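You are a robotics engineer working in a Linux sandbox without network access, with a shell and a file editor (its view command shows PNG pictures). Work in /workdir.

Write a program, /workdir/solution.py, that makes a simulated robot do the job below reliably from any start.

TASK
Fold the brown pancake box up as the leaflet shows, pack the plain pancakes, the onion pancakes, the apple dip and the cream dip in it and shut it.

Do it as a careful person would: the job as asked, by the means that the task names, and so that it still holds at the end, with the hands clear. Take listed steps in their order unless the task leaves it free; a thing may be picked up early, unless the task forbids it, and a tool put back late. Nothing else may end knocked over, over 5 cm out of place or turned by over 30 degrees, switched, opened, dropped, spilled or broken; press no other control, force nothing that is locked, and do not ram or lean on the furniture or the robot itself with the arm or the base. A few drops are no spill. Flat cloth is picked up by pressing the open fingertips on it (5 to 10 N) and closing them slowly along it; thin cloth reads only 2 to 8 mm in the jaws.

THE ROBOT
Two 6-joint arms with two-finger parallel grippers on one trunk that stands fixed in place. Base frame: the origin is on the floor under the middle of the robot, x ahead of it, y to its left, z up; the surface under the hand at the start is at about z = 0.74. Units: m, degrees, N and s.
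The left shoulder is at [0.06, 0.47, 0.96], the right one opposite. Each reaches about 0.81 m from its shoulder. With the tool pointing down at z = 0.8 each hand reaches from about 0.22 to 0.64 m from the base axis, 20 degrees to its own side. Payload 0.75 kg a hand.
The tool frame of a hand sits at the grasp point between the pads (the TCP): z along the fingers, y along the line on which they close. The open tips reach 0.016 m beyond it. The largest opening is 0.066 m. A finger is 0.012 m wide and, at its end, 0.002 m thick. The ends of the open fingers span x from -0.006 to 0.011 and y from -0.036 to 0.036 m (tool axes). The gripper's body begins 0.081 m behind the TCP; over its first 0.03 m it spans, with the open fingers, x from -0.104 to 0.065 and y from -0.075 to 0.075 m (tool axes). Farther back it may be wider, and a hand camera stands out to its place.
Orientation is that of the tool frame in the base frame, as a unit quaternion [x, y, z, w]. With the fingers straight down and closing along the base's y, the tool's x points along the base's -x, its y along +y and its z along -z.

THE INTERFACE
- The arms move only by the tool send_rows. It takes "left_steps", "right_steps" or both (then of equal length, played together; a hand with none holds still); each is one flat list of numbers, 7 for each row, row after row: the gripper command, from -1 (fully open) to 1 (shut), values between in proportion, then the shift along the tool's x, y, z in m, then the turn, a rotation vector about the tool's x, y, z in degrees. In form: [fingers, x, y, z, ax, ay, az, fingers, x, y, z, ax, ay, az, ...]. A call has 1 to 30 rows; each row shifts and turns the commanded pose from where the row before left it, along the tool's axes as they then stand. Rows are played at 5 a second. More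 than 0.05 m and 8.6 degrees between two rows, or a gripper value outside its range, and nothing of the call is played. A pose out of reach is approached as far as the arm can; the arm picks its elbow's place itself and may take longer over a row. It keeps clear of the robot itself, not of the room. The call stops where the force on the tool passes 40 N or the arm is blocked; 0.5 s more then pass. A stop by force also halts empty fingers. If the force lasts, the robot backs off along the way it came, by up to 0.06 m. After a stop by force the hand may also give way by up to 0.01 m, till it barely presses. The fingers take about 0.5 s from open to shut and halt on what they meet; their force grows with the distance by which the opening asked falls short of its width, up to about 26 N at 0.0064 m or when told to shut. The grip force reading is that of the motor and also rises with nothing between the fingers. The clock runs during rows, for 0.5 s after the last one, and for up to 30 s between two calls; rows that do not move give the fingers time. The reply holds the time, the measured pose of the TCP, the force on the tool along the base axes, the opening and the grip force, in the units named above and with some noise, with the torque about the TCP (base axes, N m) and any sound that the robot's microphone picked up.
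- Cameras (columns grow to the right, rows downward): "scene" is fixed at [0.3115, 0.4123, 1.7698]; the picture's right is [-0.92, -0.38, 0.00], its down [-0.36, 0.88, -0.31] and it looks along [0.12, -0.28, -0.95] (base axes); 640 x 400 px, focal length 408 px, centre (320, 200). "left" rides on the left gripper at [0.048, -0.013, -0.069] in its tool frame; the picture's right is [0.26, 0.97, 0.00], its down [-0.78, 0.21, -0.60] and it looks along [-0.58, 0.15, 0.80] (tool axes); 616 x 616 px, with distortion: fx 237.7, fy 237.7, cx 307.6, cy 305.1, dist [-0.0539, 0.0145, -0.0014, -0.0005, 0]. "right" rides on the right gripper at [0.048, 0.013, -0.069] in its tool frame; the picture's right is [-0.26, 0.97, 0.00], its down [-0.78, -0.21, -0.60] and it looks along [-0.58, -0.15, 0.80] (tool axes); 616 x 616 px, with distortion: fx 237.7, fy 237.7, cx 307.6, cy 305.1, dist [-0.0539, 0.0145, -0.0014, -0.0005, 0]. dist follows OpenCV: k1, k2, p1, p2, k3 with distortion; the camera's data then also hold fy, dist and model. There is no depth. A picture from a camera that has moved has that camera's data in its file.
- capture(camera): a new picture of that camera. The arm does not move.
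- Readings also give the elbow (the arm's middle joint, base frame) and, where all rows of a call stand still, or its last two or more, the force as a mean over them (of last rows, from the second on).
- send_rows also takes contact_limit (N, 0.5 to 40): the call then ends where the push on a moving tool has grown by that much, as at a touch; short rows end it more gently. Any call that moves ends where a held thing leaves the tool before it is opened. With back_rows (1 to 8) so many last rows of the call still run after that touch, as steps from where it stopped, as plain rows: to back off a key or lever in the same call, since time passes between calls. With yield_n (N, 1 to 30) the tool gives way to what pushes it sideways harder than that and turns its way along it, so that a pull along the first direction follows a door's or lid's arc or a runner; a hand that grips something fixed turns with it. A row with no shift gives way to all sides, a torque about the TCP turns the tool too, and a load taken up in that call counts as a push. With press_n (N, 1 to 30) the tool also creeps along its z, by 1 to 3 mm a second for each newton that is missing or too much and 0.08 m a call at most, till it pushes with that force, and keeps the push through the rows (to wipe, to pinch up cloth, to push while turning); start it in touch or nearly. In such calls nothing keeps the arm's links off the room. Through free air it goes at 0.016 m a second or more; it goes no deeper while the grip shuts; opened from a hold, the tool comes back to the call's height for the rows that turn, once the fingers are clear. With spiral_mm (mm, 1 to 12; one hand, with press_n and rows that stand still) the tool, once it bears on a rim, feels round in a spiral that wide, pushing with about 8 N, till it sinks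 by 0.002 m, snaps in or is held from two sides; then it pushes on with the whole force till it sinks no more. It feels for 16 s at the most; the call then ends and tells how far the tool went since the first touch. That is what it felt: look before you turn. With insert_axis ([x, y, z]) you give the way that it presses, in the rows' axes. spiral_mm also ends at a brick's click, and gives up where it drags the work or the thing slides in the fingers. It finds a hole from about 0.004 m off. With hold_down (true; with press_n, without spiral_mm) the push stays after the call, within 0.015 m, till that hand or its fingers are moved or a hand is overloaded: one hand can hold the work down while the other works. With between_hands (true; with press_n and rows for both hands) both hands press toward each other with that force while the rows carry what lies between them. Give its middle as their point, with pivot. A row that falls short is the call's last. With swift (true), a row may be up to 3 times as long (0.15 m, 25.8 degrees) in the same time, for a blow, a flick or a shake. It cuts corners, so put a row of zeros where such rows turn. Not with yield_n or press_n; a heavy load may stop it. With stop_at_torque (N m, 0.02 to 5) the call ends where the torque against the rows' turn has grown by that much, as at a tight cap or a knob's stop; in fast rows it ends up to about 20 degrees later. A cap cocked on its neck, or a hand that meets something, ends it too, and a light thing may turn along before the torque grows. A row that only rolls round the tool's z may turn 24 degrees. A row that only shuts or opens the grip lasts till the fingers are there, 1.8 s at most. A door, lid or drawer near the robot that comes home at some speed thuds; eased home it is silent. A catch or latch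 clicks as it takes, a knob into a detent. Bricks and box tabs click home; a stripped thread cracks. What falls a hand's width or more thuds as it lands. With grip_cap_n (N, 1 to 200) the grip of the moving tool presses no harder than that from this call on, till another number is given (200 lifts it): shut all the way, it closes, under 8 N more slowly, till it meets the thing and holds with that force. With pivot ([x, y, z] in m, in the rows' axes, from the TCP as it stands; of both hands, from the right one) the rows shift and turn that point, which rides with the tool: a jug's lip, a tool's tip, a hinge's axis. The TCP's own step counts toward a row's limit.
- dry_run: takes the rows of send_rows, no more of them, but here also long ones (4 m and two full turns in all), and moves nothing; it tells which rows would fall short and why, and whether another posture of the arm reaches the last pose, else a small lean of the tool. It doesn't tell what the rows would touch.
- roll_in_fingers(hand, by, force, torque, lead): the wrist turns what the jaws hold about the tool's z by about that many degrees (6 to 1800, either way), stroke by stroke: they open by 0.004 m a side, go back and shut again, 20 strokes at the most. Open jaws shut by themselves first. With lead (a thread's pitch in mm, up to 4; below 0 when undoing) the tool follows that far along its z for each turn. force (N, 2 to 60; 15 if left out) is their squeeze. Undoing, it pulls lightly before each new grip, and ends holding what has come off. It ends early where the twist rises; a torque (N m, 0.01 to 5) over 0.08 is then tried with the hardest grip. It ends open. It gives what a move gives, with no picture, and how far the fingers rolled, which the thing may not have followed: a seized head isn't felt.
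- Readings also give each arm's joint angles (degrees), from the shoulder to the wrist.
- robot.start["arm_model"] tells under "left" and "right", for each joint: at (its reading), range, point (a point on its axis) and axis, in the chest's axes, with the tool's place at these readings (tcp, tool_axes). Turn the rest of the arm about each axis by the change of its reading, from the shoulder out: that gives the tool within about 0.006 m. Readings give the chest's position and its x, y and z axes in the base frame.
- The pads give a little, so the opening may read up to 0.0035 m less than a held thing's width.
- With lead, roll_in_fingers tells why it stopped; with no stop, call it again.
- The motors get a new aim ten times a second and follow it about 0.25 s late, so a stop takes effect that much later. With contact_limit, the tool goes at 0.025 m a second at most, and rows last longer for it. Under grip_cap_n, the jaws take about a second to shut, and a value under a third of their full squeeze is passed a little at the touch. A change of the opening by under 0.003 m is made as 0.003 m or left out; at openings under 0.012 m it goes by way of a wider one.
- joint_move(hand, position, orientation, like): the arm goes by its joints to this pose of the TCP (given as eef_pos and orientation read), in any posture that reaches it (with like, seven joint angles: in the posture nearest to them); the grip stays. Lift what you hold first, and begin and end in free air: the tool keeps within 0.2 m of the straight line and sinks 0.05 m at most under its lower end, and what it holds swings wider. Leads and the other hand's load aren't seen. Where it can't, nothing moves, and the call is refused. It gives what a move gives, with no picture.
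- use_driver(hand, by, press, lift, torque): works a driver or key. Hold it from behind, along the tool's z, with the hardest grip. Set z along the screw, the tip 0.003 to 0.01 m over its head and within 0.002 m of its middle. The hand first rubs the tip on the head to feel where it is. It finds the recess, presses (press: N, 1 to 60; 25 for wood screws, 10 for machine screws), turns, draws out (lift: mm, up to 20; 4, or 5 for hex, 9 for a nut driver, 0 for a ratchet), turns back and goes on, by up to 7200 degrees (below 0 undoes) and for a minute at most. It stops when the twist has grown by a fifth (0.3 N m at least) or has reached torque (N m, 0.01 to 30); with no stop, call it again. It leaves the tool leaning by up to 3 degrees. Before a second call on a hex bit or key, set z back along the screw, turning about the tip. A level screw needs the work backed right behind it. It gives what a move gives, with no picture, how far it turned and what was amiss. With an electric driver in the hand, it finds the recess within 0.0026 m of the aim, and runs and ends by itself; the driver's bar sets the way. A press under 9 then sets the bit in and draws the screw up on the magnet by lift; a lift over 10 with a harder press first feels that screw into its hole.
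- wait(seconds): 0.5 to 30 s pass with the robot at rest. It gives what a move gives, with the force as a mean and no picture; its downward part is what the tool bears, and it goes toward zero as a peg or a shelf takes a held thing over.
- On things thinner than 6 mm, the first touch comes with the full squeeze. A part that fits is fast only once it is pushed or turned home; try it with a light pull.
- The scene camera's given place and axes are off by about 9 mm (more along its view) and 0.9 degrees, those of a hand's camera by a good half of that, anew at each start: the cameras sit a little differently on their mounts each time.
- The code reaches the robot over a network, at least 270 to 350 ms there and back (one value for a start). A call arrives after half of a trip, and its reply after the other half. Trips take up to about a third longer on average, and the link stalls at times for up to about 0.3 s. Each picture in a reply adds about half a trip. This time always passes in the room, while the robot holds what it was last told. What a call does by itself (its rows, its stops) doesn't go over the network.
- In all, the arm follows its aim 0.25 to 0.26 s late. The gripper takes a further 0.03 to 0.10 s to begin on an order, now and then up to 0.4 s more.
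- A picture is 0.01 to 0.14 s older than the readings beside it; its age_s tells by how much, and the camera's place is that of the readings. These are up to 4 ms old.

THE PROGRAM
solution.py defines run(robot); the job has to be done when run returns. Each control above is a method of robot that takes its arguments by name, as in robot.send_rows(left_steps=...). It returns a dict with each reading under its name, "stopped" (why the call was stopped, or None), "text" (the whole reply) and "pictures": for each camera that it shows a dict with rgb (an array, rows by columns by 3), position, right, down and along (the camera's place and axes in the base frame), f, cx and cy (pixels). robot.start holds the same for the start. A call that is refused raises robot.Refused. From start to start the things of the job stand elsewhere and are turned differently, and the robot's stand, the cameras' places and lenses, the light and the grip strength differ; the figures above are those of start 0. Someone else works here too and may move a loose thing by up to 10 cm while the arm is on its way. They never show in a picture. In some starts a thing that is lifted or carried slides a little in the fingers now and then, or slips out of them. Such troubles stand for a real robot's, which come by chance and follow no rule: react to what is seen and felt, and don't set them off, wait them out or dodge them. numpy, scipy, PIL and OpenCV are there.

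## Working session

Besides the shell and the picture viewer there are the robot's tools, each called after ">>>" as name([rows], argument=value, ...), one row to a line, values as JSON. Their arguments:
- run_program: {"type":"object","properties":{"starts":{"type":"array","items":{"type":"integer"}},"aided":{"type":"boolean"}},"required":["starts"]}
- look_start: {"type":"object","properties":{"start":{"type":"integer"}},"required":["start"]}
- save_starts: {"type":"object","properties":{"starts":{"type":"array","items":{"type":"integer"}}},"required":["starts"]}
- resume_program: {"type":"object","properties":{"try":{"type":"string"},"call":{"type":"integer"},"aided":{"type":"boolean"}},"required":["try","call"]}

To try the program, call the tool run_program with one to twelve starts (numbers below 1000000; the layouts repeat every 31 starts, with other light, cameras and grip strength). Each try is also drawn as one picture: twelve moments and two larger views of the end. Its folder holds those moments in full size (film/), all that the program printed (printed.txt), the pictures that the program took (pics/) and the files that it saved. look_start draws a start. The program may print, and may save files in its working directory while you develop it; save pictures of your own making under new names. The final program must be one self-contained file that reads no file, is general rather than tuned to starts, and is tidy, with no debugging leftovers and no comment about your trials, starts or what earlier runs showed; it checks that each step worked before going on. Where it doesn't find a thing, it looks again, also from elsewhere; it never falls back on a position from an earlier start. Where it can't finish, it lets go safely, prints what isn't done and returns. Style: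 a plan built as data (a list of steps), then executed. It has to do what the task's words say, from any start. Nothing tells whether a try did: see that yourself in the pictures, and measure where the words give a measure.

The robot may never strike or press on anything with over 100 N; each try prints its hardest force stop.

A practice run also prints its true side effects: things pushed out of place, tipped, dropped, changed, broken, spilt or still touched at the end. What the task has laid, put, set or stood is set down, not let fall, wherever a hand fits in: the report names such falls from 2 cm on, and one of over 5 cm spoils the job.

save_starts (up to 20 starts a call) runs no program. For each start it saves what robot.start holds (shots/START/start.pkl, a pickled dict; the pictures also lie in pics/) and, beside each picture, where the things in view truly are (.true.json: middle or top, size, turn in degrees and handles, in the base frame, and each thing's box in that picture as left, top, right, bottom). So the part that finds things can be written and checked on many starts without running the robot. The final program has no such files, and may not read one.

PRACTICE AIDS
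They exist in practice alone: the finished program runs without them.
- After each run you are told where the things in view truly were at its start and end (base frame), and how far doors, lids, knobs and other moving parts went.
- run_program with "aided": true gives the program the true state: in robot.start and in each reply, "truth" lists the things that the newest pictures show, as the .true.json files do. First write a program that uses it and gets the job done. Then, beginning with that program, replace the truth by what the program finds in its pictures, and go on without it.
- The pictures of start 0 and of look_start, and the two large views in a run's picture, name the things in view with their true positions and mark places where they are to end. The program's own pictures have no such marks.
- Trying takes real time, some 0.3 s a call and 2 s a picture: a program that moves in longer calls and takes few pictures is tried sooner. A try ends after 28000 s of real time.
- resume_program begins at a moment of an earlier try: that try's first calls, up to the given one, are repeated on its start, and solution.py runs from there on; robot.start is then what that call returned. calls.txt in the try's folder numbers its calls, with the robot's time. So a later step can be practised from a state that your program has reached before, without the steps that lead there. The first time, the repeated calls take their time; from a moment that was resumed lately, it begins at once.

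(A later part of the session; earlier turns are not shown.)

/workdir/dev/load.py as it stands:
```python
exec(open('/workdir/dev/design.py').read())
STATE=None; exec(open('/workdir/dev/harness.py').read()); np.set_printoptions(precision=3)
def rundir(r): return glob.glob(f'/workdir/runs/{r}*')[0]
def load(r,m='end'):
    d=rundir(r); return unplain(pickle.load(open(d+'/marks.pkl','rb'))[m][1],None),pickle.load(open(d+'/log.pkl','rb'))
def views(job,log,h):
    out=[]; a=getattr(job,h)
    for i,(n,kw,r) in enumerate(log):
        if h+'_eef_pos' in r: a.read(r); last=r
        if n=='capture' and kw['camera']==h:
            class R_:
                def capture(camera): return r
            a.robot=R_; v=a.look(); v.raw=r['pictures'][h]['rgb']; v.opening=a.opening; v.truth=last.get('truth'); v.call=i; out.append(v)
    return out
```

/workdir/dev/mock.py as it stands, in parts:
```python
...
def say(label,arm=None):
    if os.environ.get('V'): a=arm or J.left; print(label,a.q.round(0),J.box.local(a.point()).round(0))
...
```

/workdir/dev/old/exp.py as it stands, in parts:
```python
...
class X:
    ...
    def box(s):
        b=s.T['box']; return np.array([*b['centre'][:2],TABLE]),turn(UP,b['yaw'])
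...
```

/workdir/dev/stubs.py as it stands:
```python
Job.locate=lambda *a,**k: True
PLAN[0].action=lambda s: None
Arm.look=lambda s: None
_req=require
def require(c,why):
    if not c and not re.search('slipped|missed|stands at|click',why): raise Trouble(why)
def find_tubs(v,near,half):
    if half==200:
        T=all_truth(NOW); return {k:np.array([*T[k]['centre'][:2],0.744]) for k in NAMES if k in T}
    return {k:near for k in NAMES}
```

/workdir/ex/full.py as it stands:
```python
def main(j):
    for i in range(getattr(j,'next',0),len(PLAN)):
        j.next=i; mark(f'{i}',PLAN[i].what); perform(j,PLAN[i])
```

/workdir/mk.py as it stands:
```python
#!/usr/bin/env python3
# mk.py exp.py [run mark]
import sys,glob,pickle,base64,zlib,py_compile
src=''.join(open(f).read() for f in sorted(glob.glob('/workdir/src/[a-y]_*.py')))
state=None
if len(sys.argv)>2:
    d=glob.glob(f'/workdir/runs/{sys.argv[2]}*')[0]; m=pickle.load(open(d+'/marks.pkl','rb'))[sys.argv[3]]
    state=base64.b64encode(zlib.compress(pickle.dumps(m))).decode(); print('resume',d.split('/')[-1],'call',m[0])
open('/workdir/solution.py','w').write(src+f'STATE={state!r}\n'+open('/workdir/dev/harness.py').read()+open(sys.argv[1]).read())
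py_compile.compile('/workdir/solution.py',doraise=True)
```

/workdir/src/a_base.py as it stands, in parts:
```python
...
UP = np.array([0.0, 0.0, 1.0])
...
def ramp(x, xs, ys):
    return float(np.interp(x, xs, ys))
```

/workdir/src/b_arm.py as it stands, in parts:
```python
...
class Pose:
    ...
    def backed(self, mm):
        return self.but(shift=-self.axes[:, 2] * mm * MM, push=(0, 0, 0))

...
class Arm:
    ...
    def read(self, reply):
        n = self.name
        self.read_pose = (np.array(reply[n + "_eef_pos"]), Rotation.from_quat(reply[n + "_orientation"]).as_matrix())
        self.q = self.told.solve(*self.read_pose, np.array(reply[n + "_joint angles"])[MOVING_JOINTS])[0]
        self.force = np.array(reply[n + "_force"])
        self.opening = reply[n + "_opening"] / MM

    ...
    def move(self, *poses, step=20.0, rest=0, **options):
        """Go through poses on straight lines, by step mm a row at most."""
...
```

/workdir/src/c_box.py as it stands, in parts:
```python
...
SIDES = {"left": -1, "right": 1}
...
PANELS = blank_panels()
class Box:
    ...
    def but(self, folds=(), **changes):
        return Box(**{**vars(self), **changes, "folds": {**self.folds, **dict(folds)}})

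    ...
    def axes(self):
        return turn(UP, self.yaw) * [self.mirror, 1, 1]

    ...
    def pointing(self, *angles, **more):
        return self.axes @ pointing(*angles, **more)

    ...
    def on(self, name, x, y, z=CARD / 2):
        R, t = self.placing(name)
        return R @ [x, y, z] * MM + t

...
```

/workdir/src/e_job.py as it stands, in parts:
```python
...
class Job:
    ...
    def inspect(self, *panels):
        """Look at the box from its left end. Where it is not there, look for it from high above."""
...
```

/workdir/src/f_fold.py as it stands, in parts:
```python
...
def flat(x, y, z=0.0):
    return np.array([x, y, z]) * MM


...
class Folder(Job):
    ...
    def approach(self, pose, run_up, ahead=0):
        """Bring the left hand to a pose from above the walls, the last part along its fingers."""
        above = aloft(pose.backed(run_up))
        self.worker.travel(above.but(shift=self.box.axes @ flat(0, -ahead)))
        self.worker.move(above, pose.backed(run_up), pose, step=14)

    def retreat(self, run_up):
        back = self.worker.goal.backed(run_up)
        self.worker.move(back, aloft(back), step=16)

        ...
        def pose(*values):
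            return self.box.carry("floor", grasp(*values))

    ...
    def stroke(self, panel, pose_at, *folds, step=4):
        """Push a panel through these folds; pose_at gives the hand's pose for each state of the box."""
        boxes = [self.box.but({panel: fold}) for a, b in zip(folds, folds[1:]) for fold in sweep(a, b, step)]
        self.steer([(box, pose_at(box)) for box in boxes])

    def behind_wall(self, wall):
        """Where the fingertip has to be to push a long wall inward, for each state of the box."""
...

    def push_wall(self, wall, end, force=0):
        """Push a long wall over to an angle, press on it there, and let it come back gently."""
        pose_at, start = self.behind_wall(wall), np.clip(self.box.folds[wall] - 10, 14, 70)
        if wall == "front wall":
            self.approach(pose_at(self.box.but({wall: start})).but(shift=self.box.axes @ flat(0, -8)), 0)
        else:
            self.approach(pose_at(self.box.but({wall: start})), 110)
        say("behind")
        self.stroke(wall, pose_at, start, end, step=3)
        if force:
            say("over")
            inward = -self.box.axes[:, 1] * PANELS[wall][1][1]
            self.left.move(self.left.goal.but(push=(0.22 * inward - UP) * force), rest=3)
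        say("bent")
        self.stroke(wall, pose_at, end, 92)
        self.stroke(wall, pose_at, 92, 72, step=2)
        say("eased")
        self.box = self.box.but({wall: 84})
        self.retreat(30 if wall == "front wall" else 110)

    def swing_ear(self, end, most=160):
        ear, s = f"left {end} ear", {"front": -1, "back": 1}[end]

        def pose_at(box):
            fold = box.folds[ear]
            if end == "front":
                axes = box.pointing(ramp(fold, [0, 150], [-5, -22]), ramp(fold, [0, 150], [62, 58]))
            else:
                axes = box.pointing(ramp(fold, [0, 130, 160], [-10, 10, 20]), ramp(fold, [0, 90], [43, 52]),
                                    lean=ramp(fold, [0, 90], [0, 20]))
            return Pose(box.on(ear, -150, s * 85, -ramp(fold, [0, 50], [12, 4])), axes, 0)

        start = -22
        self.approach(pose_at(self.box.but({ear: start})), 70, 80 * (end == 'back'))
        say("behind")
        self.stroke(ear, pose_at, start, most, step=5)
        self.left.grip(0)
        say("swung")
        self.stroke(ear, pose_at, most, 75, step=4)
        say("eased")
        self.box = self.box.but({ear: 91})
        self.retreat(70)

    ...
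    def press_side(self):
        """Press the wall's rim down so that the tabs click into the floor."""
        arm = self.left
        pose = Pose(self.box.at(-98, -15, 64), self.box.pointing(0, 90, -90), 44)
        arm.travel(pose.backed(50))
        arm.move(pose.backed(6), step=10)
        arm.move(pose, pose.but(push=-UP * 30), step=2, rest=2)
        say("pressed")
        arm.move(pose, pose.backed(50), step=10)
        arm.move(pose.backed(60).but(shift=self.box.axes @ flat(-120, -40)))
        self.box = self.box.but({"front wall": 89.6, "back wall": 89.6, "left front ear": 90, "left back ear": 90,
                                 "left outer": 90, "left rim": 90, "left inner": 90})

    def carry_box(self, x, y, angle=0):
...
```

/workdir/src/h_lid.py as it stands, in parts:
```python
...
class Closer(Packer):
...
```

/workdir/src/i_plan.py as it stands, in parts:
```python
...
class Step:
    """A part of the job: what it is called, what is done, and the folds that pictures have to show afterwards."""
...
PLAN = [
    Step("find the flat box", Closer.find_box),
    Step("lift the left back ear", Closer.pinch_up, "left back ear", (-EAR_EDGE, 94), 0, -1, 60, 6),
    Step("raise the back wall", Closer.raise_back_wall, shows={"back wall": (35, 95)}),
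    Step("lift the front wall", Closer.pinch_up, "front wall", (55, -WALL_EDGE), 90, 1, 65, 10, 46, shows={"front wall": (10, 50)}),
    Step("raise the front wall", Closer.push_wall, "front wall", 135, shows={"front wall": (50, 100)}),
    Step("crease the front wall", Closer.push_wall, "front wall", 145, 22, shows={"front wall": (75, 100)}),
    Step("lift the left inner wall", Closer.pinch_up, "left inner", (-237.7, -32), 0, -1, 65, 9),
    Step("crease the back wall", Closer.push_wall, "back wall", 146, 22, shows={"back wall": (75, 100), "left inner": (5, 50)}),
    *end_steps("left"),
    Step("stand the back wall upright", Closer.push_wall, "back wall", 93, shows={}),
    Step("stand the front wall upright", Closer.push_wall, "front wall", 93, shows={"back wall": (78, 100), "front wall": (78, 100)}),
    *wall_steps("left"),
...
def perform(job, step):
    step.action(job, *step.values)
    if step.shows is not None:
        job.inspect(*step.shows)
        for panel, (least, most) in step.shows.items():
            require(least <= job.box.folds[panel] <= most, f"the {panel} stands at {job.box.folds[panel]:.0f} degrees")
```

>>> resume_program(try="055_start2", call=91, aided=true)

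```text
start 2: the program ran to its end; ended at 326 s after 27 calls; force stops 0; side effects: cake box right inner is still touched; picture: runs/057_start2/film.png
truly, at the start (base frame, m): brown pancake box middle [0.328, 0.255, 0.741], turned -89.0 degrees; plain pancakes middle [0.412, -0.047, 0.757], turned -22.0 degrees; brown pancake box inside top [0.332, 0.255, 0.743], turned -89.0 degrees; onion pancakes middle [0.453, -0.167, 0.757], turned -22.0 degrees; apple dip middle [0.488, -0.077, 0.757], turned -22.0 degrees; cream dip middle [0.377, -0.136, 0.757], turned -22.0 degrees; brown pancake box back wall middle [0.429, 0.256, 0.741], turned to -0.0 degrees (shut 90.0, open 0.0); brown pancake box lid middle [0.527, 0.257, 0.741], turned to 0.0 degrees (shut 90.0, open 0.0); brown pancake box left back ear middle [0.426, 0.387, 0.741], turned to 0.0 degrees (shut 90.0, open 0.0); brown pancake box right inner wall middle [0.33, 0.051, 0.741], turned to 0.0 degrees (shut 90.0, open 0.0); brown pancake box left lid wing middle [0.528, 0.373, 0.741], turned to 0.0 degrees (shut 90.0, open 0.0); brown pancake box right back ear middle [0.429, 0.125, 0.741], turned to 0.0 degrees (shut 90.0, open 0.0); brown pancake box left outer wall middle [0.326, 0.39, 0.741], turned to 0.0 degrees (shut 90.0, open 0.0); brown pancake box right wall top middle [0.33, 0.085, 0.741], turned to 0.0 degrees (shut 90.0, open 0.0); brown pancake box right lid wing middle [0.531, 0.142, 0.741], turned to 0.0 degrees (shut 90.0, open 0.0); small red tray middle [0.433, -0.107, 0.746], turned -22.0 degrees
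truly, at the end (base frame, m): brown pancake box middle [0.421, 0.3, 0.742], turned -86.0 degrees; plain pancakes middle [0.412, -0.047, 0.757], turned -21.0 degrees; brown pancake box inside top [0.425, 0.3, 0.743], turned -86.0 degrees; onion pancakes middle [0.453, -0.167, 0.757], turned -21.0 degrees; apple dip middle [0.488, -0.077, 0.757], turned -21.0 degrees; brown pancake box right inner wall middle [0.437, 0.096, 0.741], turned to 0.2 degrees (shut 90.0, open 0.0); brown pancake box right wall top middle [0.435, 0.131, 0.741], turned to -0.2 degrees (shut 90.0, open 0.0); brown pancake box right outer wall middle [0.432, 0.165, 0.742], turned to -0.0 degrees (shut 90.0, open 0.0); brown pancake box right front ear middle [0.344, 0.17, 0.773], turned to -41.3 degrees (shut 90.0, open 0.0); brown pancake box right back ear middle [0.515, 0.184, 0.775], turned to -41.4 degrees (shut 90.0, open 0.0); brown pancake box right lid wing middle [0.478, 0.188, 0.872], turned to 0.2 degrees (shut 90.0, open 0.0); brown pancake box left lid wing middle [0.46, 0.419, 0.872], turned to 0.2 degrees (shut 90.0, open 0.0); small red tray middle [0.433, -0.107, 0.746], turned -21.0 degrees; brown pancake box left back ear middle [0.495, 0.43, 0.774], turned to -39.4 degrees (shut 90.0, open 0.0); brown pancake box front wall middle [0.355, 0.295, 0.773], turned to 94.5 degrees (shut 90.0, open 0.0); brown pancake box back wall middle [0.485, 0.305, 0.773], turned to 99.0 degrees (shut 90.0, open 0.0)
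truly, parts that move: brown pancake box back wall turns from 90 (shut) to 0 (open) degrees: -0 at the start, -0.5 to 161.3 on the way, 99 at the end; brown pancake box lid turns from 90 (shut) to 0 (open) degrees: 0 at the start, -13.2 to 1.5 on the way, 0.2 at the end; brown pancake box left back ear turns from 90 (shut) to 0 (open) degrees: 0 at the start, -71.6 to 41.9 on the way, -39.4 at the end; brown pancake box right inner wall turns from 90 (shut) to 0 (open) degrees: 0 at the start, 0 to 2.1 on the way, 0.2 at the end; brown pancake box left lid wing turns from 90 (shut) to 0 (open) degrees: 0 at the start, 0 to 4.7 on the way, 0.2 at the end; brown pancake box right back ear turns from 90 (shut) to 0 (open) degrees: 0 at the start, -41.4 to 0.8 on the way, -41.4 at the end; brown pancake box left outer wall turns from 90 (shut) to 0 (open) degrees: 0 at the start, -1.2 to 0.8 on the way, 0.1 at the end; brown pancake box right wall top turns from 90 (shut) to 0 (open) degrees: 0 at the start, -0.2 to 1.4 on the way, -0.2 at the end
#95 over l(57,-32,37) e(1.6,-4.2,1.7) F(-5,-10,6) op44.1 | d(-1,-6,0) bw=54 fw=136
#96 145 22 l(56,-29,31) e(1.4,-2.9,-2.1) F(-0,-5,19) op43.3 | d(-1,-6,0) bw=54 fw=143 rfe=-13
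#97 149 26 l(56,-27,27) e(1.0,-3.1,-2.9) F(-4,-11,25) op43.5 | d(-1,-6,0) bw=54 fw=148 rfe=-26
#98 152 27 l(56,-26,25) e(0.9,-3.4,-2.6) F(-2,-9,24) op43.5 | d(-1,-6,0) bw=54 fw=151 lfe=-36 rfe=-36
#99 156 27 l(56,-24,21) e(1.0,-2.6,-3.6) F(-3,-9,22) op43.3 | d(-1,-6,0) bw=54 fw=157 lfe=-57 rfe=-57
#100 160 27 l(56,-23,17) e(1.1,-2.9,-3.6) F(2,-5,21) op43.5 | d(-1,-6,0) bw=54 fw=162 lfe=-76 rfe=-76
#101 164 25 l(56,-22,17) e(1.1,-3.8,-0.6) F(-5,-13,25) op43.9 | d(-1,-6,0) bw=54 fw=163 lfe=-78 rfe=-78
#103 eased l(54,-89,61) e(-1.5,0.5,1.0) F(8,8,-5) op43.9 | d(-1,-6,0) bw=54 fw=96 lfe=-41 rfe=-41
#104 off l(54,-96,114) e(-1.2,-2.2,-0.8) F(0,0,-8) op43.9 | d(-1,-6,0) bw=54 fw=96 lfe=-41 rfe=-41
#109 over l(-82,33,44) e(-3.9,3.9,5.5) F(-1,7,6) op0.0 | d(-1,-6,0) bw=136 rbe=-2
#110 145 22 l(-82,27,36) e(-3.8,0.0,0.2) F(-1,7,24) op0.0 | d(-1,-6,0) bw=145 lbe=-17 rbe=-16
#111 149 26 l(-82,24,31) e(-4.0,-0.9,-1.7) F(-1,3,26) op0.0 | d(-1,-6,0) bw=151 lbe=-34 rbe=-33
#112 152 27 l(-82,22,26) e(-3.9,-1.8,-4.5) F(-1,9,23) op0.0 | d(-1,-6,0) fw~96 bw=156 lbe=-55 lfe=-41 l=-4
#113 156 27 l(-82,20,22) e(-4.0,-1.8,-5.7) F(-1,14,22) op0.0 | d(-1,-6,0) fw~96 bw=161 lbe=-72 lfe=-41 l=-12
#114 160 27 l(-82,20,22) e(-4.0,-0.1,-2.5) F(-1,13,28) op0.0 | d(-1,-6,0) fw~96 bw=161 lbe=-72 lfe=-41 l=-13
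#115 164 25 l(-82,20,21) e(-3.9,1.3,0.7) F(-1,11,31) op0.0 | d(-1,-6,0) fw~95 bw=161 lbe=-71 lfe=-41 l=-13
#117 eased l(-138,120,135) e(-2.7,-3.1,0.6) F(3,-14,3) op0.0 | d(-1,-9,0) bw~99 fw~95 lbe=-39 rbe=-41 rfe=-41
#118 off l(-237,140,182) e(-4.2,-4.1,1.7) F(10,-20,1) op0.0 | d(-1,-9,0) bw~99 fw=94 lbe=-39 rbe=-41 rfe=-41
== end  #118 t=326 d(-1,-9,0) bw~99 fw=94 lbe=-39 rbe=-41 rfe=-41
```

```bash
cd /workdir
python3 - <<'E'
p='src/f_fold.py'; s=open(p).read()
old=s[s.index("    def push_wall("):s.index("    def swing_ear(")]
new='''    def push_wall(self, wall, end):
        """Push a long wall over to an angle and let it come back gently. Far over, its ears bear on the floor and resist."""
        pose_at, start = self.behind_wall(wall), np.clip(self.box.folds[wall] - 10, 14, 70)
        if wall == "front wall":
            self.approach(pose_at(self.box.but({wall: start})).but(shift=self.box.axes @ flat(0, -8)), 0)
        else:
            self.approach(pose_at(self.box.but({wall: start})), 110)
        say("behind")
        self.stroke(wall, pose_at, start, min(end, 142), step=3)
        if end > 142:
            say("over")
            push = -UP - 0.22 * self.box.axes[:, 1] * PANELS[wall][1][1]
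            self.left.move(*[pose_at(self.box.but({wall: fold})).but(push=push * force) for fold, force in [(145, 22), (end, 25)]],
                           step=1, rest=3)
            self.box = self.box.but({f"{side} {wall.split()[0]} ear": -2 * (end - 143) for side in SIDES})
        say("bent")
        self.stroke(wall, pose_at, min(end, 142), min(end, 98))
        self.stroke(wall, pose_at, min(end, 98), 76, step=2)
        say("eased")
        self.box = self.box.but({wall: 87})
        self.retreat(30 if wall == "front wall" else 110)

    def crease_wall(self, wall, end):
        """Bend a long wall over, further each time, till it stays upright."""
        for _ in range(3):
            self.push_wall(wall, end)
            self.inspect(wall, f"left {wall.split()[0]} ear")
            if self.box.folds[wall] > 86.5:
                return
            end = min(end + (90 - self.box.folds[wall]) / 0.75, 161)

    def stand_wall(self, wall, end):
        """Push a long wall upright again where it has been pressed outward."""
        for more in (0, 3, 6):
            if self.box.folds[wall] < 85.5:
                self.push_wall(wall, end + more)
                self.inspect(wall)
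        require(83 < self.box.folds[wall] < 94, f"the {wall} stands at {self.box.folds[wall]:.0f} degrees")

'''
s=s.replace(old,new)
s=s.replace("        start = -22\n","        start = min(self.box.folds[ear], 0) - 18\n")
open(p,'w').write(s)
p='src/i_plan.py'; s=open(p).read()
s=s.replace('''Closer.push_wall, "front wall", 145, 22, shows={"front wall": (75, 100)}),''','''Closer.crease_wall, "front wall", 153),''')
s=s.replace('''    Step("lift the left inner wall", Closer.pinch_up, "left inner", (-237.7, -32), 0, -1, 65, 9),
    Step("crease the back wall", Closer.push_wall, "back wall", 146, 22, shows={"back wall": (75, 100), "left inner": (5, 50)}),
''','''    Step("crease the back wall", Closer.crease_wall, "back wall", 151),
    Step("lift the left inner wall", Closer.pinch_up, "left inner", (-237.7, -32), 0, -1, 65, 9, shows={"left inner": (5, 50)}),
''')
s=s.replace('''Closer.push_wall, "back wall", 93, shows={}),''','''Closer.stand_wall, "back wall", 90),''')
s=s.replace('''Closer.push_wall, "front wall", 93, shows={"back wall": (78, 100), "front wall": (78, 100)}),''','''Closer.stand_wall, "front wall", 93),''')
open(p,'w').write(s)
E
cat dev/flags.sh; cat ex/part.py; sed -n 1,200p dev/mock.py
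```

```text
#!/bin/bash
# flags.sh ex N starts... : only the serious mock flags
ex=$1; export N=$2; shift 2
for s in "$@"; do (LIM=20 python3 dev/mock.py $ex $s | sed -E 's/(left|right|front|back|table|lid|tuck|floor|arm)[a-z ]*:([4-9]|1[0-9]|20)\([^)]*\) ?//g' | grep -E '\(|LIMIT|MOCK|TROUBLE|Q5' | grep -E '^  !|MOCK|TROUBLE' | cut -c1-200 | sed "s/^/$s/") & done; wait
def main(j):
    import os
    for i in range(int(os.environ.get('N',17))):
        mark(f'{i}',PLAN[i].what); perform(j,PLAN[i])
# mock.py exp.py start | run mark : kinematic dry run with clearance checks (perception stubbed)
import sys,io,contextlib,os
ARGS=sys.argv[1:]
exec(open('/workdir/dev/load.py').read())
class Refused(Exception): pass
class Mock:
    Refused=Refused
    def __init__(s,start):
        s.start=start; s.st={k:v for k,v in start.items() if k!='truth'}; s.st['text']=''; s.ch={h:Chain(start['arm_model'][h],np.array(start['chest position'])) for h in HANDS}
        s.cmd={h:(np.array(s.st[h+'_eef_pos']),Rotation.from_quat(s.st[h+'_orientation']).as_matrix()) for h in HANDS}
        s.q={h:np.array(s.st[h+'_joint angles'])[MOVING_JOINTS] for h in HANDS}
    def put(s,h,p,R,like=None):
        q,m=s.ch[h].solve(p,R,s.q[h] if like is None else like)
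        if m>0.002: print('MOCK: out of reach',h,p,m,q.round(0))
        if like is None and np.abs(q-s.q[h]).max()>22: print('MOCK: joint jump',h,s.q[h].round(0),q.round(0))
        s.q[h]=q; s.cmd[h]=(p,R); a=getattr(J,h); qq=a.q_goal if like is None else q; p,R=s.ch[h].pose(qq)
        s.st[h+'_eef_pos']=list(p); s.st[h+'_orientation']=list(Rotation.from_matrix(R).as_quat()); s.st[h+'_joint angles']=list(np.insert(qq,2,0))
    def send_rows(s,**kw):
        for h in s.ch:
            if h+'_steps' in kw:
                rows=np.reshape(kw[h+'_steps'],(-1,7)); assert len(rows)<=30
                for r in rows:
                    assert np.linalg.norm(r[1:4])<=0.05 and np.linalg.norm(r[4:])<=8.6,r
                    p,R=s.cmd[h]; s.put(h,p+R@r[1:4],R@from_rotvec(r[4:])); s.st[h+'_opening']=max((1-r[0])*0.033,0.0022)
        s.st['clock']+=0.8+0.2*len(rows); return dict(s.st)
    def joint_move(s,hand,position,orientation,like=None):
        s.put(hand,np.array(position),Rotation.from_quat(orientation).as_matrix(),np.array(like)[MOVING_JOINTS]); return dict(s.st)
    def capture(s,camera): return dict(stopped=None,pictures=s.start['pictures'])
    def wait(s,seconds): return dict(s.st)
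from scipy.spatial import cKDTree
LIM=float(os.environ.get('LIM',8)); WAY=None
def check(arm,items):
    worst={}; Q=[]; other=J.right if arm is J.left else J.left; O=cKDTree(arm_cloud(other.chain,other.name,other.q_goal,other.goal.gap)[0])
    for k,(box,gap,q) in enumerate(items):
        Q.append(q); W,tag=arm_cloud(arm.chain,arm.name,q,gap); c={}
        if box is not None:
            for n in PANELS:
                d=panel_dist(box,n,W)
                if not TRAVEL: d[tag=='tip']=99
                i=d.argmin(); c[n]=(d[i],tag[i])
            c.update({k_:v for k_,v in clear(arm.chain,arm.name,q,gap,box,PANELS).items() if k_ not in PANELS})
        d=O.query(W)[0]; c['arm']=(d.min()/MM-15,tag[d.argmin()])
        for n,v in c.items():
            if v[0]<worst.get(n,(LIM,))[0]: worst[n]=(*v,k)
    Q=np.array(Q); L=arm.chain.limits; m=min((Q-L[:,0]).min(),(L[:,1]-Q).min()); q5=np.abs(Q[:,4]).min()
    txt=' '.join(f'{n}:{v[0]:.0f}({v[1]}@{v[2]}/{len(items)})' for n,v in worst.items())+(f' LIMIT {m:.0f} {Q[np.minimum(Q-L[:,0],L[:,1]-Q).min(1).argmin()].round(0)}' if m<8 else '')+(f' Q5 {q5:.0f}' if q5<20 else '')+(f' ELBOW {Q[:,2].min():.0f}' if Q[:,2].min()<35 else '')
    if txt:
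        import traceback; fr=[f for f in traceback.extract_stack() if f.filename=='<string>' and f.name not in ('play','move','travel','steer','lead','check','play2','travel2','steer2','grip','<module>','main')]
        print('  !',arm.name[0],'/'.join(f'{f.name}:{f.lineno}' for f in fr[-2:]),txt)
_play=Arm.play; _steer=Folder.steer
def play2(self,track,**kw):
    if WAY is None: items=[(J.box,p.gap,q) for p,q in track]
    else:
        items=[]; k=0
        for p,q in track:
            items.append((WAY[min(k,len(WAY)-1)][0],p.gap,q))
            if k<len(WAY) and np.allclose(p.tcp,WAY[k][1].tcp,atol=1e-6) and np.allclose(p.axes,WAY[k][1].axes,atol=1e-6): k+=1
    if items: check(self,items)
    return _play(self,track,**kw)
def steer2(self,way,*a,**kw):
    global WAY
    WAY=way
    try: return _steer(self,way,*a,**kw)
    finally: WAY=None
TRAVEL=False; _travel=Arm.travel
def travel2(*a,**k):
    global TRAVEL
    TRAVEL=True
    try: return _travel(*a,**k)
    finally: TRAVEL=False
Arm.travel=travel2; Arm.play=play2; Folder.steer=steer2
exec(open('/workdir/dev/stubs.py').read())
def say(label,arm=None):
    if os.environ.get('V'): a=arm or J.left; print(label,a.q.round(0),J.box.local(a.point()).round(0))
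def mark(name,what=''): print('==',name,what,'calls',J.robot.n,'t %.0f'%J.robot.clock)
exec(open(ARGS[0]).read())
if len(ARGS)==3 and '_' in ARGS[1]:
    job,L=load(ARGS[1],ARGS[2]); n=NOW=int(ARGS[1].split('start')[1])%31; s0=pickle.load(open(f'/workdir/shots/{n}/start.pkl','rb')); m=Mock(s0); R_=Logged(m,0); J=job; J.robot=R_
    for h in HANDS:
        a=getattr(J,h); a.robot=R_; m.q[h]=a.q.copy(); m.put(h,*a.aim)
    todo=[None]
else: todo=ARGS[1:]
for n in todo:
    if n is not None:
        n=NOW=int(n); print('start',n); R_=Logged(Mock(pickle.load(open(f'/workdir/shots/{n}/start.pkl','rb'))),0); J=TOP()(R_); J.box=STARTS[n]
        for h in HANDS: getattr(J,h).anchor(REST[h])
    try: main(J)
    except Trouble as e:
        import traceback; print('TROUBLE',e,[f'{f.name}:{f.lineno}' for f in traceback.extract_tb(e.__traceback__)][2:])
    mark('end')
```

```bash
cd /workdir && cat dev/stubs.py; N=17 timeout 500 python3 dev/mock.py ex/part.py 13 2>&1 | sed -n '/== 4/,$p' | cut -c1-220
```

```text
Job.locate=lambda *a,**k: True
PLAN[0].action=lambda s: None
Arm.look=lambda s: None
_req=require
def require(c,why):
    if not c and not re.search('slipped|missed|stands at|click',why): raise Trouble(why)
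def find_tubs(v,near,half):
    if half==200:
        T=all_truth(NOW); return {k:np.array([*T[k]['centre'][:2],0.744]) for k in NAMES if k in T}
    return {k:near for k in NAMES}
== 4 raise the front wall calls 41 t 101
== 5 crease the front wall calls 50 t 136
== 6 crease the back wall calls 59 t 171
== 7 lift the left inner wall calls 69 t 205
  ! l perform:66/pinch_up:77 left wing:0(d405@4/13) lid:0(d405@9/13) left front ear:4(cam@12/13) front wall:5(cam@12/13)
  ! l perform:66/pinch_up:80 lid:0(d405@0/7) left front ear:4(cam@0/7) left wing:0(d405@0/7)
  ! l perform:66/pinch_up:83 left wing:0(d405@0/3)
  ! l perform:66/pinch_up:84 left wing:0(d405@0/8)
== 8 swing in the left back ear calls 79 t 231
  ! l swing_ear:216/approach:50 left back ear:6(finger@14/15)
  ! l swing_ear:218/stroke:147 front wall:8(d405@39/40)
  ! l perform:66/swing_ear:219 front wall:8(d405@0/3)
  ! l swing_ear:221/stroke:147 front wall:8(d405@0/23)
== 9 swing in the left front ear calls 86 t 257
  ! l swing_ear:216/approach:50 left front ear:2(finger@8/9)
  ! l swing_ear:218/stroke:147 left front ear:3(finger@40/41) left back ear:3(finger@35/41) front wall:5(finger@40/41)
  ! l perform:66/swing_ear:219 front wall:5(finger@0/3) left front ear:3(finger@0/3)
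  ! l swing_ear:221/stroke:147 front wall:5(finger@0/23) left front ear:3(finger@0/23) left back ear:3(finger@7/23)
== 10 square the left back ear calls 95 t 285
== 11 square the left front ear calls 102 t 303
== 12 stand the back wall upright calls 108 t 313
== 13 stand the front wall upright calls 108 t 313
== 14 raise the left outer wall calls 108 t 313
  ! l perform:66/raise_side:255 left front ear:4(finger@7/10)
  ! l perform:66/raise_side:258 left front ear:5(finger@0/19)
== 15 roll the left inner wall down calls 115 t 341
  ! l perform:66/roll_side:277 left front ear:6(finger@0/3)
  ! l perform:66/roll_side:279 left front ear:6(finger@0/3)
  ! l perform:66/roll_side:280 left front ear:1(finger@8/12)
== 16 press the left tabs home calls 125 t 364
== end  calls 130 t 377
```

```bash
cd /workdir && python3 - <<'E'
p='src/i_plan.py'; s=open(p).read()
a='''    Step("crease the back wall", Closer.crease_wall, "back wall", 151),
'''
b='''    Step("lift the left inner wall", Closer.pinch_up, "left inner", (-237.7, -32), 0, -1, 65, 9, shows={"left inner": (5, 50)}),
'''
s=s.replace(a+b,b+a); open(p,'w').write(s)
p='src/f_fold.py'; s=open(p).read()
s=s.replace('''        arm.move(pose.backed(6), step=10)
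        arm.move(pose, pose.but(push=-UP * 30), step=2, rest=2)
        say("pressed")
        arm.move(pose, pose.backed(50), step=10)
        arm.move(pose.backed(60).but(shift=self.box.axes @ flat(-120, -40)))
''','''        arm.move(pose.backed(6), step=10)
        clicks = arm.clicks
        arm.move(pose, pose.but(push=-UP * 30), step=2, rest=2)
        say("pressed")
        arm.move(pose, pose.backed(50), step=10)
        arm.move(pose.backed(60).but(shift=self.box.axes @ flat(-120, -40)))
        require(arm.clicks > clicks, "the tabs did not click")
''')
open(p,'w').write(s)
E
N=12 timeout 500 python3 dev/mock.py ex/part.py 13 2>&1 | sed -n '/== 5/,$p' | cut -c1-220; ./mk.py ex/full.py 055_start2 5
```

```text
== 5 crease the front wall calls 50 t 136
== 6 lift the left inner wall calls 59 t 171
  ! l perform:66/pinch_up:77 left front ear:4(cam@12/13) front wall:5(cam@12/13)
  ! l perform:66/pinch_up:80 left front ear:4(cam@0/7)
== 7 crease the back wall calls 69 t 197
== 8 swing in the left back ear calls 79 t 231
  ! l swing_ear:216/approach:50 left back ear:6(finger@14/15)
  ! l swing_ear:218/stroke:147 front wall:8(d405@39/40)
  ! l perform:66/swing_ear:219 front wall:8(d405@0/3)
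  ! l swing_ear:221/stroke:147 front wall:8(d405@0/23)
== 9 swing in the left front ear calls 86 t 257
  ! l swing_ear:216/approach:50 left front ear:2(finger@8/9)
  ! l swing_ear:218/stroke:147 left front ear:3(finger@40/41) left back ear:3(finger@35/41) front wall:5(finger@40/41)
  ! l perform:66/swing_ear:219 front wall:5(finger@0/3) left front ear:3(finger@0/3)
  ! l swing_ear:221/stroke:147 front wall:5(finger@0/23) left front ear:3(finger@0/23) left back ear:3(finger@7/23)
== 10 square the left back ear calls 95 t 285
== 11 square the left front ear calls 102 t 303
== end  calls 108 t 313
resume 055_start2 call 91
```

```bash
cd /workdir && sed -i 's/start = min(self.box.folds\[ear\], 0) - 18/start = min(self.box.folds[ear], 0) - 23/' src/f_fold.py && ./mk.py ex/full.py 055_start2 5
```

```text
resume 055_start2 call 91
```

>>> resume_program(try="055_start2", call=91, aided=true)

```text
start 2: the program ran to its end; ended at 459 s after 68 calls; force stops 0; side effects: cake box right inner is still touched; picture: runs/058_start2/film.png
truly, at the start (base frame, m): brown pancake box middle [0.328, 0.255, 0.741], turned -89.0 degrees; plain pancakes middle [0.412, -0.047, 0.757], turned -22.0 degrees; brown pancake box inside top [0.332, 0.255, 0.743], turned -89.0 degrees; onion pancakes middle [0.453, -0.167, 0.757], turned -22.0 degrees; apple dip middle [0.488, -0.077, 0.757], turned -22.0 degrees; cream dip middle [0.377, -0.136, 0.757], turned -22.0 degrees; brown pancake box back wall middle [0.429, 0.256, 0.741], turned to -0.0 degrees (shut 90.0, open 0.0); brown pancake box lid middle [0.527, 0.257, 0.741], turned to 0.0 degrees (shut 90.0, open 0.0); brown pancake box left back ear middle [0.426, 0.387, 0.741], turned to 0.0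 degrees (shut 90.0, open 0.0); brown pancake box right inner wall middle [0.33, 0.051, 0.741], turned to 0.0 degrees (shut 90.0, open 0.0); brown pancake box left lid wing middle [0.528, 0.373, 0.741], turned to 0.0 degrees (shut 90.0, open 0.0); brown pancake box right back ear middle [0.429, 0.125, 0.741], turned to 0.0 degrees (shut 90.0, open 0.0); brown pancake box left outer wall middle [0.326, 0.39, 0.741], turned to 0.0 degrees (shut 90.0, open 0.0); brown pancake box right wall top middle [0.33, 0.085, 0.741], turned to 0.0 degrees (shut 90.0, open 0.0); brown pancake box right lid wing middle [0.531, 0.142, 0.741], turned to 0.0 degrees (shut 90.0, open 0.0); small red tray middle [0.433, -0.107, 0.746], turned -22.0 degrees
truly, at the end (base frame, m): brown pancake box middle [0.415, 0.301, 0.742], turned -84.0 degrees; plain pancakes middle [0.412, -0.047, 0.757], turned -21.0 degrees; brown pancake box inside top [0.419, 0.301, 0.743], turned -84.0 degrees; onion pancakes middle [0.453, -0.167, 0.757], turned -21.0 degrees; apple dip middle [0.488, -0.077, 0.757], turned -21.0 degrees; brown pancake box right inner wall middle [0.436, 0.098, 0.741], turned to 0.2 degrees (shut 90.0, open 0.0); brown pancake box left front ear middle [0.316, 0.419, 0.77], turned to -26.1 degrees (shut 90.0, open 0.0); brown pancake box right wall top middle [0.433, 0.132, 0.741], turned to -0.2 degrees (shut 90.0, open 0.0); brown pancake box right outer wall middle [0.429, 0.166, 0.742], turned to 0.0 degrees (shut 90.0, open 0.0); brown pancake box right front ear middle [0.342, 0.164, 0.77], turned to -26.1 degrees (shut 90.0, open 0.0); brown pancake box left outer wall middle [0.401, 0.435, 0.742], turned to -0.0 degrees (shut 90.0, open 0.0); brown pancake box left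 wall top middle [0.398, 0.47, 0.742], turned to 0.0 degrees (shut 90.0, open 0.0); brown pancake box right back ear middle [0.517, 0.185, 0.77], turned to -32.9 degrees (shut 90.0, open 0.0); brown pancake box left inner wall middle [0.394, 0.502, 0.753], turned to 21.8 degrees (shut 90.0, open 0.0); brown pancake box front wall middle [0.342, 0.293, 0.772], turned to 82.1 degrees (shut 90.0, open 0.0); brown pancake box left back ear middle [0.445, 0.408, 0.775], turned to 83.7 degrees (shut 90.0, open 0.0)
truly, parts that move: brown pancake box back wall turns from 90 (shut) to 0 (open) degrees: -0 at the start, -0 to 157.9 on the way, 84.3 at the end; brown pancake box lid turns from 90 (shut) to 0 (open) degrees: 0 at the start, -5.4 to 1.3 on the way, 0.3 at the end; brown pancake box left back ear turns from 90 (shut) to 0 (open) degrees: 0 at the start, -59.4 to 151.2 on the way, 83.7 at the end; brown pancake box right inner wall turns from 90 (shut) to 0 (open) degrees: 0 at the start, 0 to 0.2 on the way, 0.2 at the end; brown pancake box left lid wing turns from 90 (shut) to 0 (open) degrees: 0 at the start, 0 to 4.6 on the way, 0.5 at the end; brown pancake box right back ear turns from 90 (shut) to 0 (open) degrees: 0 at the start, -32.9 to 0 on the way, -32.9 at the end; brown pancake box left outer wall turns from 90 (shut) to 0 (open) degrees: 0 at the start, -0.7 to 0.6 on the way, -0 at the end; brown pancake box right wall top turns from 90 (shut) to 0 (open) degrees: 0 at the start, -0.2 to 0 on the way, -0.2 at the end
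0 lbe=8 lfe=-26 liw=22 rfe=-26
  fit [-1.   2.8 -0.2] [0.3 0.2 0.1] 230 clash 0.02 left inner 21+-1 front wall 92+-0 back wall 53+-0
#127 looked l(-198,-23,120) e(-1.2,-3.0,0.2) F(4,-8,2) op65.9 | d(-2,-5,0) bw~54 fw~90 lbe=8 lfe=-26 liw=22 rfe=-26
== 7 crease the back wall #127 t=350 d(-2,-5,0) bw~54 fw~90 lbe=8 lfe=-26 liw=22 rfe=-26
#129 behind l(-135,180,91) e(0.2,-0.1,-0.6) F(0,0,4) op0.0 | d(-2,-5,0) fw~90 bw=54 lbe=8 rfe=-26
#131 over l(-82,35,42) e(-4.5,5.5,4.0) F(-1,9,6) op0.0 | d(-2,-5,0) fw~90 bw=137 rbe=-2 rfe=-26
#132 bent l(-83,27,32) e(-4.6,3.1,0.0) F(-1,9,29) op0.0 | d(-2,-5,0) fw~90 bw=149 lbe=-28 lfe=-26 rbe=-28
#134 eased l(-136,112,138) e(-0.6,-1.7,-0.1) F(4,-14,2) op0.0 | d(-2,-10,1) bw~83 fw~90 lbe=-6 liw=22 rbe=-13 rfe=-26
  fit [-5.1  0.4  1.4] [0.4 0.1 0.1] 214 clash 0.01 back wall 83+-0 left back ear -7+-0 front wall 93+-0
#139 looked l(-199,-10,121) e(0.2,-0.5,0.6) F(3,-8,2) op65.9 | d(-1,-5,-0) bw~83 fw~90 lbe=-6 lfe=-26 liw=22 rbe=-13 rfe=-26
#141 behind l(-135,128,132) e(-0.5,0.1,-0.8) F(-5,18,-6) op0.0 | d(-1,-5,-0) bw~83 fw~90 lbe=-6 liw=22 rbe=-13 rfe=-26
#142 over l(-81,32,41) e(-2.6,2.5,3.0) F(-2,4,7) op0.0 | d(-1,-5,-0) fw~90 bw=139 lbe=-7 rbe=-13 rfe=-26
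#143 bent l(-81,22,25) e(-2.6,2.0,0.1) F(1,11,26) op0.0 | d(-1,-5,-0) fw~90 bw=158 lbe=-59 lfe=-26 l=-5 rfe=-26
#145 eased l(-136,111,137) e(-0.7,-2.5,-0.8) F(3,-13,3) op0.0 | d(-3,-9,1) bw~92 fw~82 lbe=-33 liw=22 rbe=-33 rfe=-26
  fit [-3.5  0.5  0.7] [0.3 0.1 0.1] 249 clash 0.00 back wall 93+-0 left back ear -33+-0 front wall 84+-0
#150 looked l(-201,-18,120) e(-1.8,-3.8,0.0) F(5,-8,2) op65.7 | d(-2,-6,0) bw~92 fw~82 lbe=-33 lfe=-26 liw=22 rbe=-33 rfe=-26
== 8 swing in the left back ear #150 t=425 d(-2,-6,0) bw~92 fw~82 lbe=-33 lfe=-26 liw=22 rbe=-33 rfe=-26
#152 behind l(-117,118,19) e(-0.1,0.6,-0.6) F(-1,3,4) op0.0 | d(-2,-6,0) fw~82 bw=92 lbe=-32 liw=22 rbe=-33 rfe=-26
#155 swung l(-57,43,16) e(-2.1,-2.7,-0.5) F(-2,-5,5) op0.0 | d(-2,-6,0) bw=84 fw=82 lbe=151 rfe=-26
#156 eased l(-120,19,14) e(-1.7,-2.1,-0.7) F(2,-7,5) op0.0 | d(-2,-6,0) bw~84 fw~82 lbe=84 lfe=-26 liw=22 rbe=-33 rfe=-26
== 9 swing in the left front ear #157 t=454 d(-2,-6,0) bw~84 fw~82 lbe=84 lfe=-26 liw=22 rbe=-33 rfe=-26
#159 NOTE left hand out of reach, approached as far as the arm can: row 9 (row 9: the arm would meet the robot's body; short by 0.011 m and 0.0 degrees)
TROUBLE the left arm was held up: out of reach
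== end  #159 t=459 d(-2,-6,0) bw~84 fw=82 lbe=84 lfe=-26 liw=22 rbe=-33 rfe=-26
```

```bash
cd /workdir && cat dev/design.py | head -70; cat > ex/r.py <<'E'
def main(j):
    perform(j,PLAN[9])
E
LIM=30 python3 dev/mock.py ex/r.py 058_start2 9 | cut -c1-250; head -30 runs/058*/printed.txt | cut -c1-200
```

```text
import glob,pickle,warnings,json,time,sys
warnings.filterwarnings('ignore')
for f in sorted(glob.glob('/workdir/src/[a-x]_*.py')): exec(open(f).read())
exec(open('/workdir/dev/geom.py').read())
np.set_printoptions(precision=3,suppress=True,linewidth=200)
st=pickle.load(open('/workdir/shots/13/start.pkl','rb'))
CH={h:Chain(st['arm_model'][h],np.array(st['chest position'])) for h in HANDS}
def truth(n,cam='scene'): return {t['name']:t for t in json.load(open(f'/workdir/shots/{n}/pics/000_{cam}.true.json'))['things']}
def true_box(n):
    b=truth(n)['brown pancake box']; return Box(*b['centre'][:2],b['yaw'])
STARTS=[true_box(n) for n in range(20)]
def all_truth(n): return {**truth(n,'left'),**truth(n,'right'),**truth(n)}
NAMES=['plain pancakes','onion pancakes','apple dip','cream dip']
  ! l swing_ear:216/approach:50 guard:7(d405@7/9) left front ear:0(finger@8/9)
  ! l swing_ear:218/stroke:147 left front ear:4(finger@0/43) guard:7(d405@0/43) left wing:2(cam@34/43) left back ear:6(finger@36/43) lid:17(cam@35/43) back wall:23(cam@38/43) front wall:8(finger@42/43)
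  ! l perform:66/swing_ear:219 front wall:8(finger@0/3) lid:26(cam@0/3) left front ear:5(finger@0/3) left back ear:17(finger@0/3) left wing:22(cam@0/3)
  ! l swing_ear:221/stroke:147 front wall:8(finger@0/23) lid:16(cam@8/23) left front ear:5(finger@0/23) left back ear:6(finger@8/23) left wing:2(cam@10/23) back wall:23(cam@6/23)
  ! l swing_ear:224/retreat:54 left wing:15(cam@0/7)
  ! l inspect:83/view:77 left wing:20(tip@10/13)
== end  calls 9 t 28
== 5 crease the front wall #91 t=239 d(-1,-6,0) bw~54 fw~62 lbe=8
#93 behind l(57,-116,50) e(2.0,-0.1,0.2) F(2,1,5) op43.9 | d(-1,-6,0) bw=54 fw=62
#95 over l(56,-33,37) e(1.1,-4.8,1.3) F(-7,-11,6) op44.3 | d(-1,-6,0) bw=54 fw=136
#96 bent l(56,-25,27) e(1.1,-3.0,0.2) F(-5,-14,30) op43.5 | d(-1,-6,0) bw=54 fw=150 lfe=-28 rfe=-28
#98 eased l(54,-85,62) e(-1.0,0.5,0.7) F(8,9,-5) op43.9 | d(-1,-6,0) bw=54 fw=85 lfe=-13 rfe=-13
  fit [-0.1 -0.4 -0.1] [0.3 0.2 0.1] 239 clash 0.00 front wall 86+-0 left front ear -13+-0 back wall 53+-0
#103 looked l(-201,-22,120) e(-1.1,-1.9,0.3) F(4,-8,2) op65.9 | d(-1,-6,0) bw~54 fw~85 lbe=8 lfe=-13 rfe=-13
#105 behind l(56,-100,60) e(1.2,-0.4,0.4) F(2,2,5) op43.9 | d(-1,-6,0) bw=54 fw=85 lfe=-13 rfe=-13
#106 over l(56,-30,36) e(0.6,-2.3,0.4) F(-5,-8,5) op44.1 | d(-1,-6,0) bw=54 fw=138 lfe=-13 rfe=-13
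#107 bent l(54,-24,22) e(-0.6,-4.0,-0.2) F(-6,-14,30) op43.7 | d(-1,-6,0) bw=54 fw=155 lfe=-48 rfe=-48
#109 eased l(54,-85,60) e(-1.2,0.5,-0.9) F(7,8,-5) op43.9 | d(-1,-6,0) bw=54 fw=90 lfe=-26 rfe=-26
  fit [-0.1  0.  -0.1] [0.3 0.2 0.1] 237 clash 0.02 front wall 91+-0 left front ear -26+-0 back wall 54+-1
#114 looked l(-201,-23,120) e(-1.1,-3.1,0.0) F(5,-8,1) op65.9 | d(-1,-5,0) bw~54 fw~90 lbe=8 lfe=-26 rfe=-26
== 6 lift the left inner wall #114 t=316 d(-1,-5,0) bw~54 fw~90 lbe=8 lfe=-26 rfe=-26
  fit [ 0.8 -0.1  0.2] [0.7 0.2 0.2] 74 clash 0.00 front wall 91+-1 back wall 57+-4
#119 pinched l(-242,-32,-0) e(-4.5,-0.3,-0.3) F(-4,-1,19) op61.6 | d(-4,-6,0) bw~54 fw~90 lbe=8 lfe=-26 rfe=-26
#120 raised l(-218,-32,52) e(-4.1,-0.3,0.4) F(-5,-5,20) op61.2 | d(-4,-6,0) bw~54 fw=90 lbe=8 lfe=-26 liw=51 rfe=-26
#121 eased l(-236,-32,29) e(-4.5,-0.1,0.3) F(-1,5,10) op61.0 | d(-4,-6,0) bw~54 fw~90 lbe=8 lfe=-26 liw=27 rfe=-26
#123 off l(-226,-34,107) e(-2.4,-2.0,-0.3) F(-1,0,-8) op65.9 | d(-4,-6,0) bw~54 fw~90 lbe=8 lfe=-26 liw=22 rfe=-26
  fit [-1.   2.8 -0.2] [0.3 0.2 0.1] 230 clash 0.02 left inner 21+-1 front wall 92+-0 back wall 53+-0
#127 looked l(-198,-23,120) e(-1.2,-3.0,0.2) F(4,-8,2) op65.9 | d(-2,-5,0) bw~54 fw~90 lbe=8 lfe=-26 liw=22 rfe=-26
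== 7 crease the back wall #127 t=350 d(-2,-5,0) bw~54 fw~90 lbe=8 lfe=-26 liw=22 rfe=-26
#129 behind l(-135,180,91) e(0.2,-0.1,-0.6) F(0,0,4) op0.0 | d(-2,-5,0) fw~90 bw=54 lbe=8 rfe=-26
#131 over l(-82,35,42) e(-4.5,5.5,4.0) F(-1,9,6) op0.0 | d(-2,-5,0) fw~90 bw=137 rbe=-2 rfe=-26
#132 bent l(-83,27,32) e(-4.6,3.1,0.0) F(-1,9,29) op0.0 | d(-2,-5,0) fw~90 bw=149 lbe=-28 lfe=-26 rbe=-28
#134 eased l(-136,112,138) e(-0.6,-1.7,-0.1) F(4,-14,2) op0.0 | d(-2,-10,1) bw~83 fw~90 lbe=-6 liw=22 rbe=-13 rfe=-26
  fit [-5.1  0.4  1.4] [0.4 0.1 0.1] 214 clash 0.01 back wall 83+-0 left back ear -7+-0 front wall 93+-0
#139 looked l(-199,-10,121) e(0.2,-0.5,0.6) F(3,-8,2) op65.9 | d(-1,-5,-0) bw~83 fw~90 lbe=-6 lfe=-26 liw=22 rbe=-13 rfe=-26
#141 behind l(-135,128,132) e(-0.5,0.1,-0.8) F(-5,18,-6) op0.0 | d(-1,-5,-0) bw~83 fw~90 lbe=-6 liw=22 rbe=-13 rfe=-26
#142 over l(-81,32,41) e(-2.6,2.5,3.0) F(-2,4,7) op0.0 | d(-1,-5,-0) fw~90 bw=139 lbe=-7 rbe=-13 rfe=-26
```

```bash
cd /workdir && python3 - <<'E'
p='src/f_fold.py'; s=open(p).read()
s=s.replace('''axes = box.pointing(ramp(fold, [0, 150], [-5, -22]), ramp(fold, [0, 150], [62, 58]))''','''axes = box.pointing(ramp(fold, [-45, 0, 150], [5, -5, -22]), ramp(fold, [0, 150], [62, 56]),
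                                    ramp(fold, [-30, 80], [ROLL, 0]))''')
s=s.replace("box.on(ear, -150, s * 85,","box.on(ear, ramp(fold, [-45, 0], [-138, -150]), s * 85,")
open(p,'w').write(s)
E
for r in 80 -80; do sed "s/^def main(j):/ROLL=$r\ndef main(j):/" ex/r.py > /tmp/r$r.py; (LIM=45 V=1 python3 dev/mock.py /tmp/r$r.py 058_start2 9 | cut -c1-300 | sed "s/^/$r /") & done; wait
```

```text
-80   ! l swing_ear:217/approach:50 guard:35(rail@3/9) left front ear:0(finger@8/9) front wall:22(finger@8/9) table:42(finger@8/9)
-80 behind [  -8.   16.  148.   64.   33. -157.] [-115. -108.   13.]
-80 TROUBLE the left arm does not reach [0.323 0.441 0.756] ['perform:66', 'swing_ear:219', 'stroke:147', 'steer2:63', 'steer:36', 'move:232', 'joints:183', 'reached:179']
-80 == end  calls 3 t 12
80   ! l swing_ear:217/approach:50 guard:32(rail@5/9) left front ear:0(finger@8/9) front wall:25(finger@8/9) table:40(finger@8/9)
80 behind [ -9.  16. 148.  64.  33.  42.] [-115. -108.   13.]
80   ! l swing_ear:219/stroke:147 front wall:9(finger@42/43) left front ear:1(finger@0/43) table:40(finger@0/43) guard:34(rail@0/43) left outer:43(finger@42/43) left inner:28(finger@12/43) left rim:44(finger@6/43) left wing:3(cam@35/43) left back ear:5(finger@36/43) lid:17(cam@36/43) back wall:21(cam@3
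80   ! l perform:66/swing_ear:220 floor:43(finger@0/3) front wall:9(finger@0/3) back wall:30(cam@0/3) lid:26(cam@0/3) left front ear:6(finger@0/3) left back ear:15(finger@0/3) left outer:43(finger@0/3) left wing:21(cam@0/3)
80 swung [  1.  27. 123.  45.  52. 129.] [-55. -49.  20.]
80   ! l swing_ear:222/stroke:147 floor:43(finger@0/23) front wall:9(finger@0/23) back wall:21(cam@5/23) lid:17(cam@8/23) left front ear:6(finger@1/23) left back ear:5(finger@7/23) left outer:43(finger@0/23) left wing:3(cam@12/23) left inner:41(rail@22/23)
80 eased [ -9.  26. 123.  41.  51. 127.] [-118.  -24.   23.]
80   ! l swing_ear:225/retreat:54 left front ear:38(finger@0/8) left back ear:45(finger@0/8) left wing:15(cam@0/8)
80   ! l inspect:83/view:77 left wing:20(tip@9/12)
80   ! l inspect:83/view:77 left wing:35(finger@0/4)
80 looked [-30.  16. 119.  41.  72.  43.] [-200.  -20.  120.]
80 == end  calls 9 t 30
```

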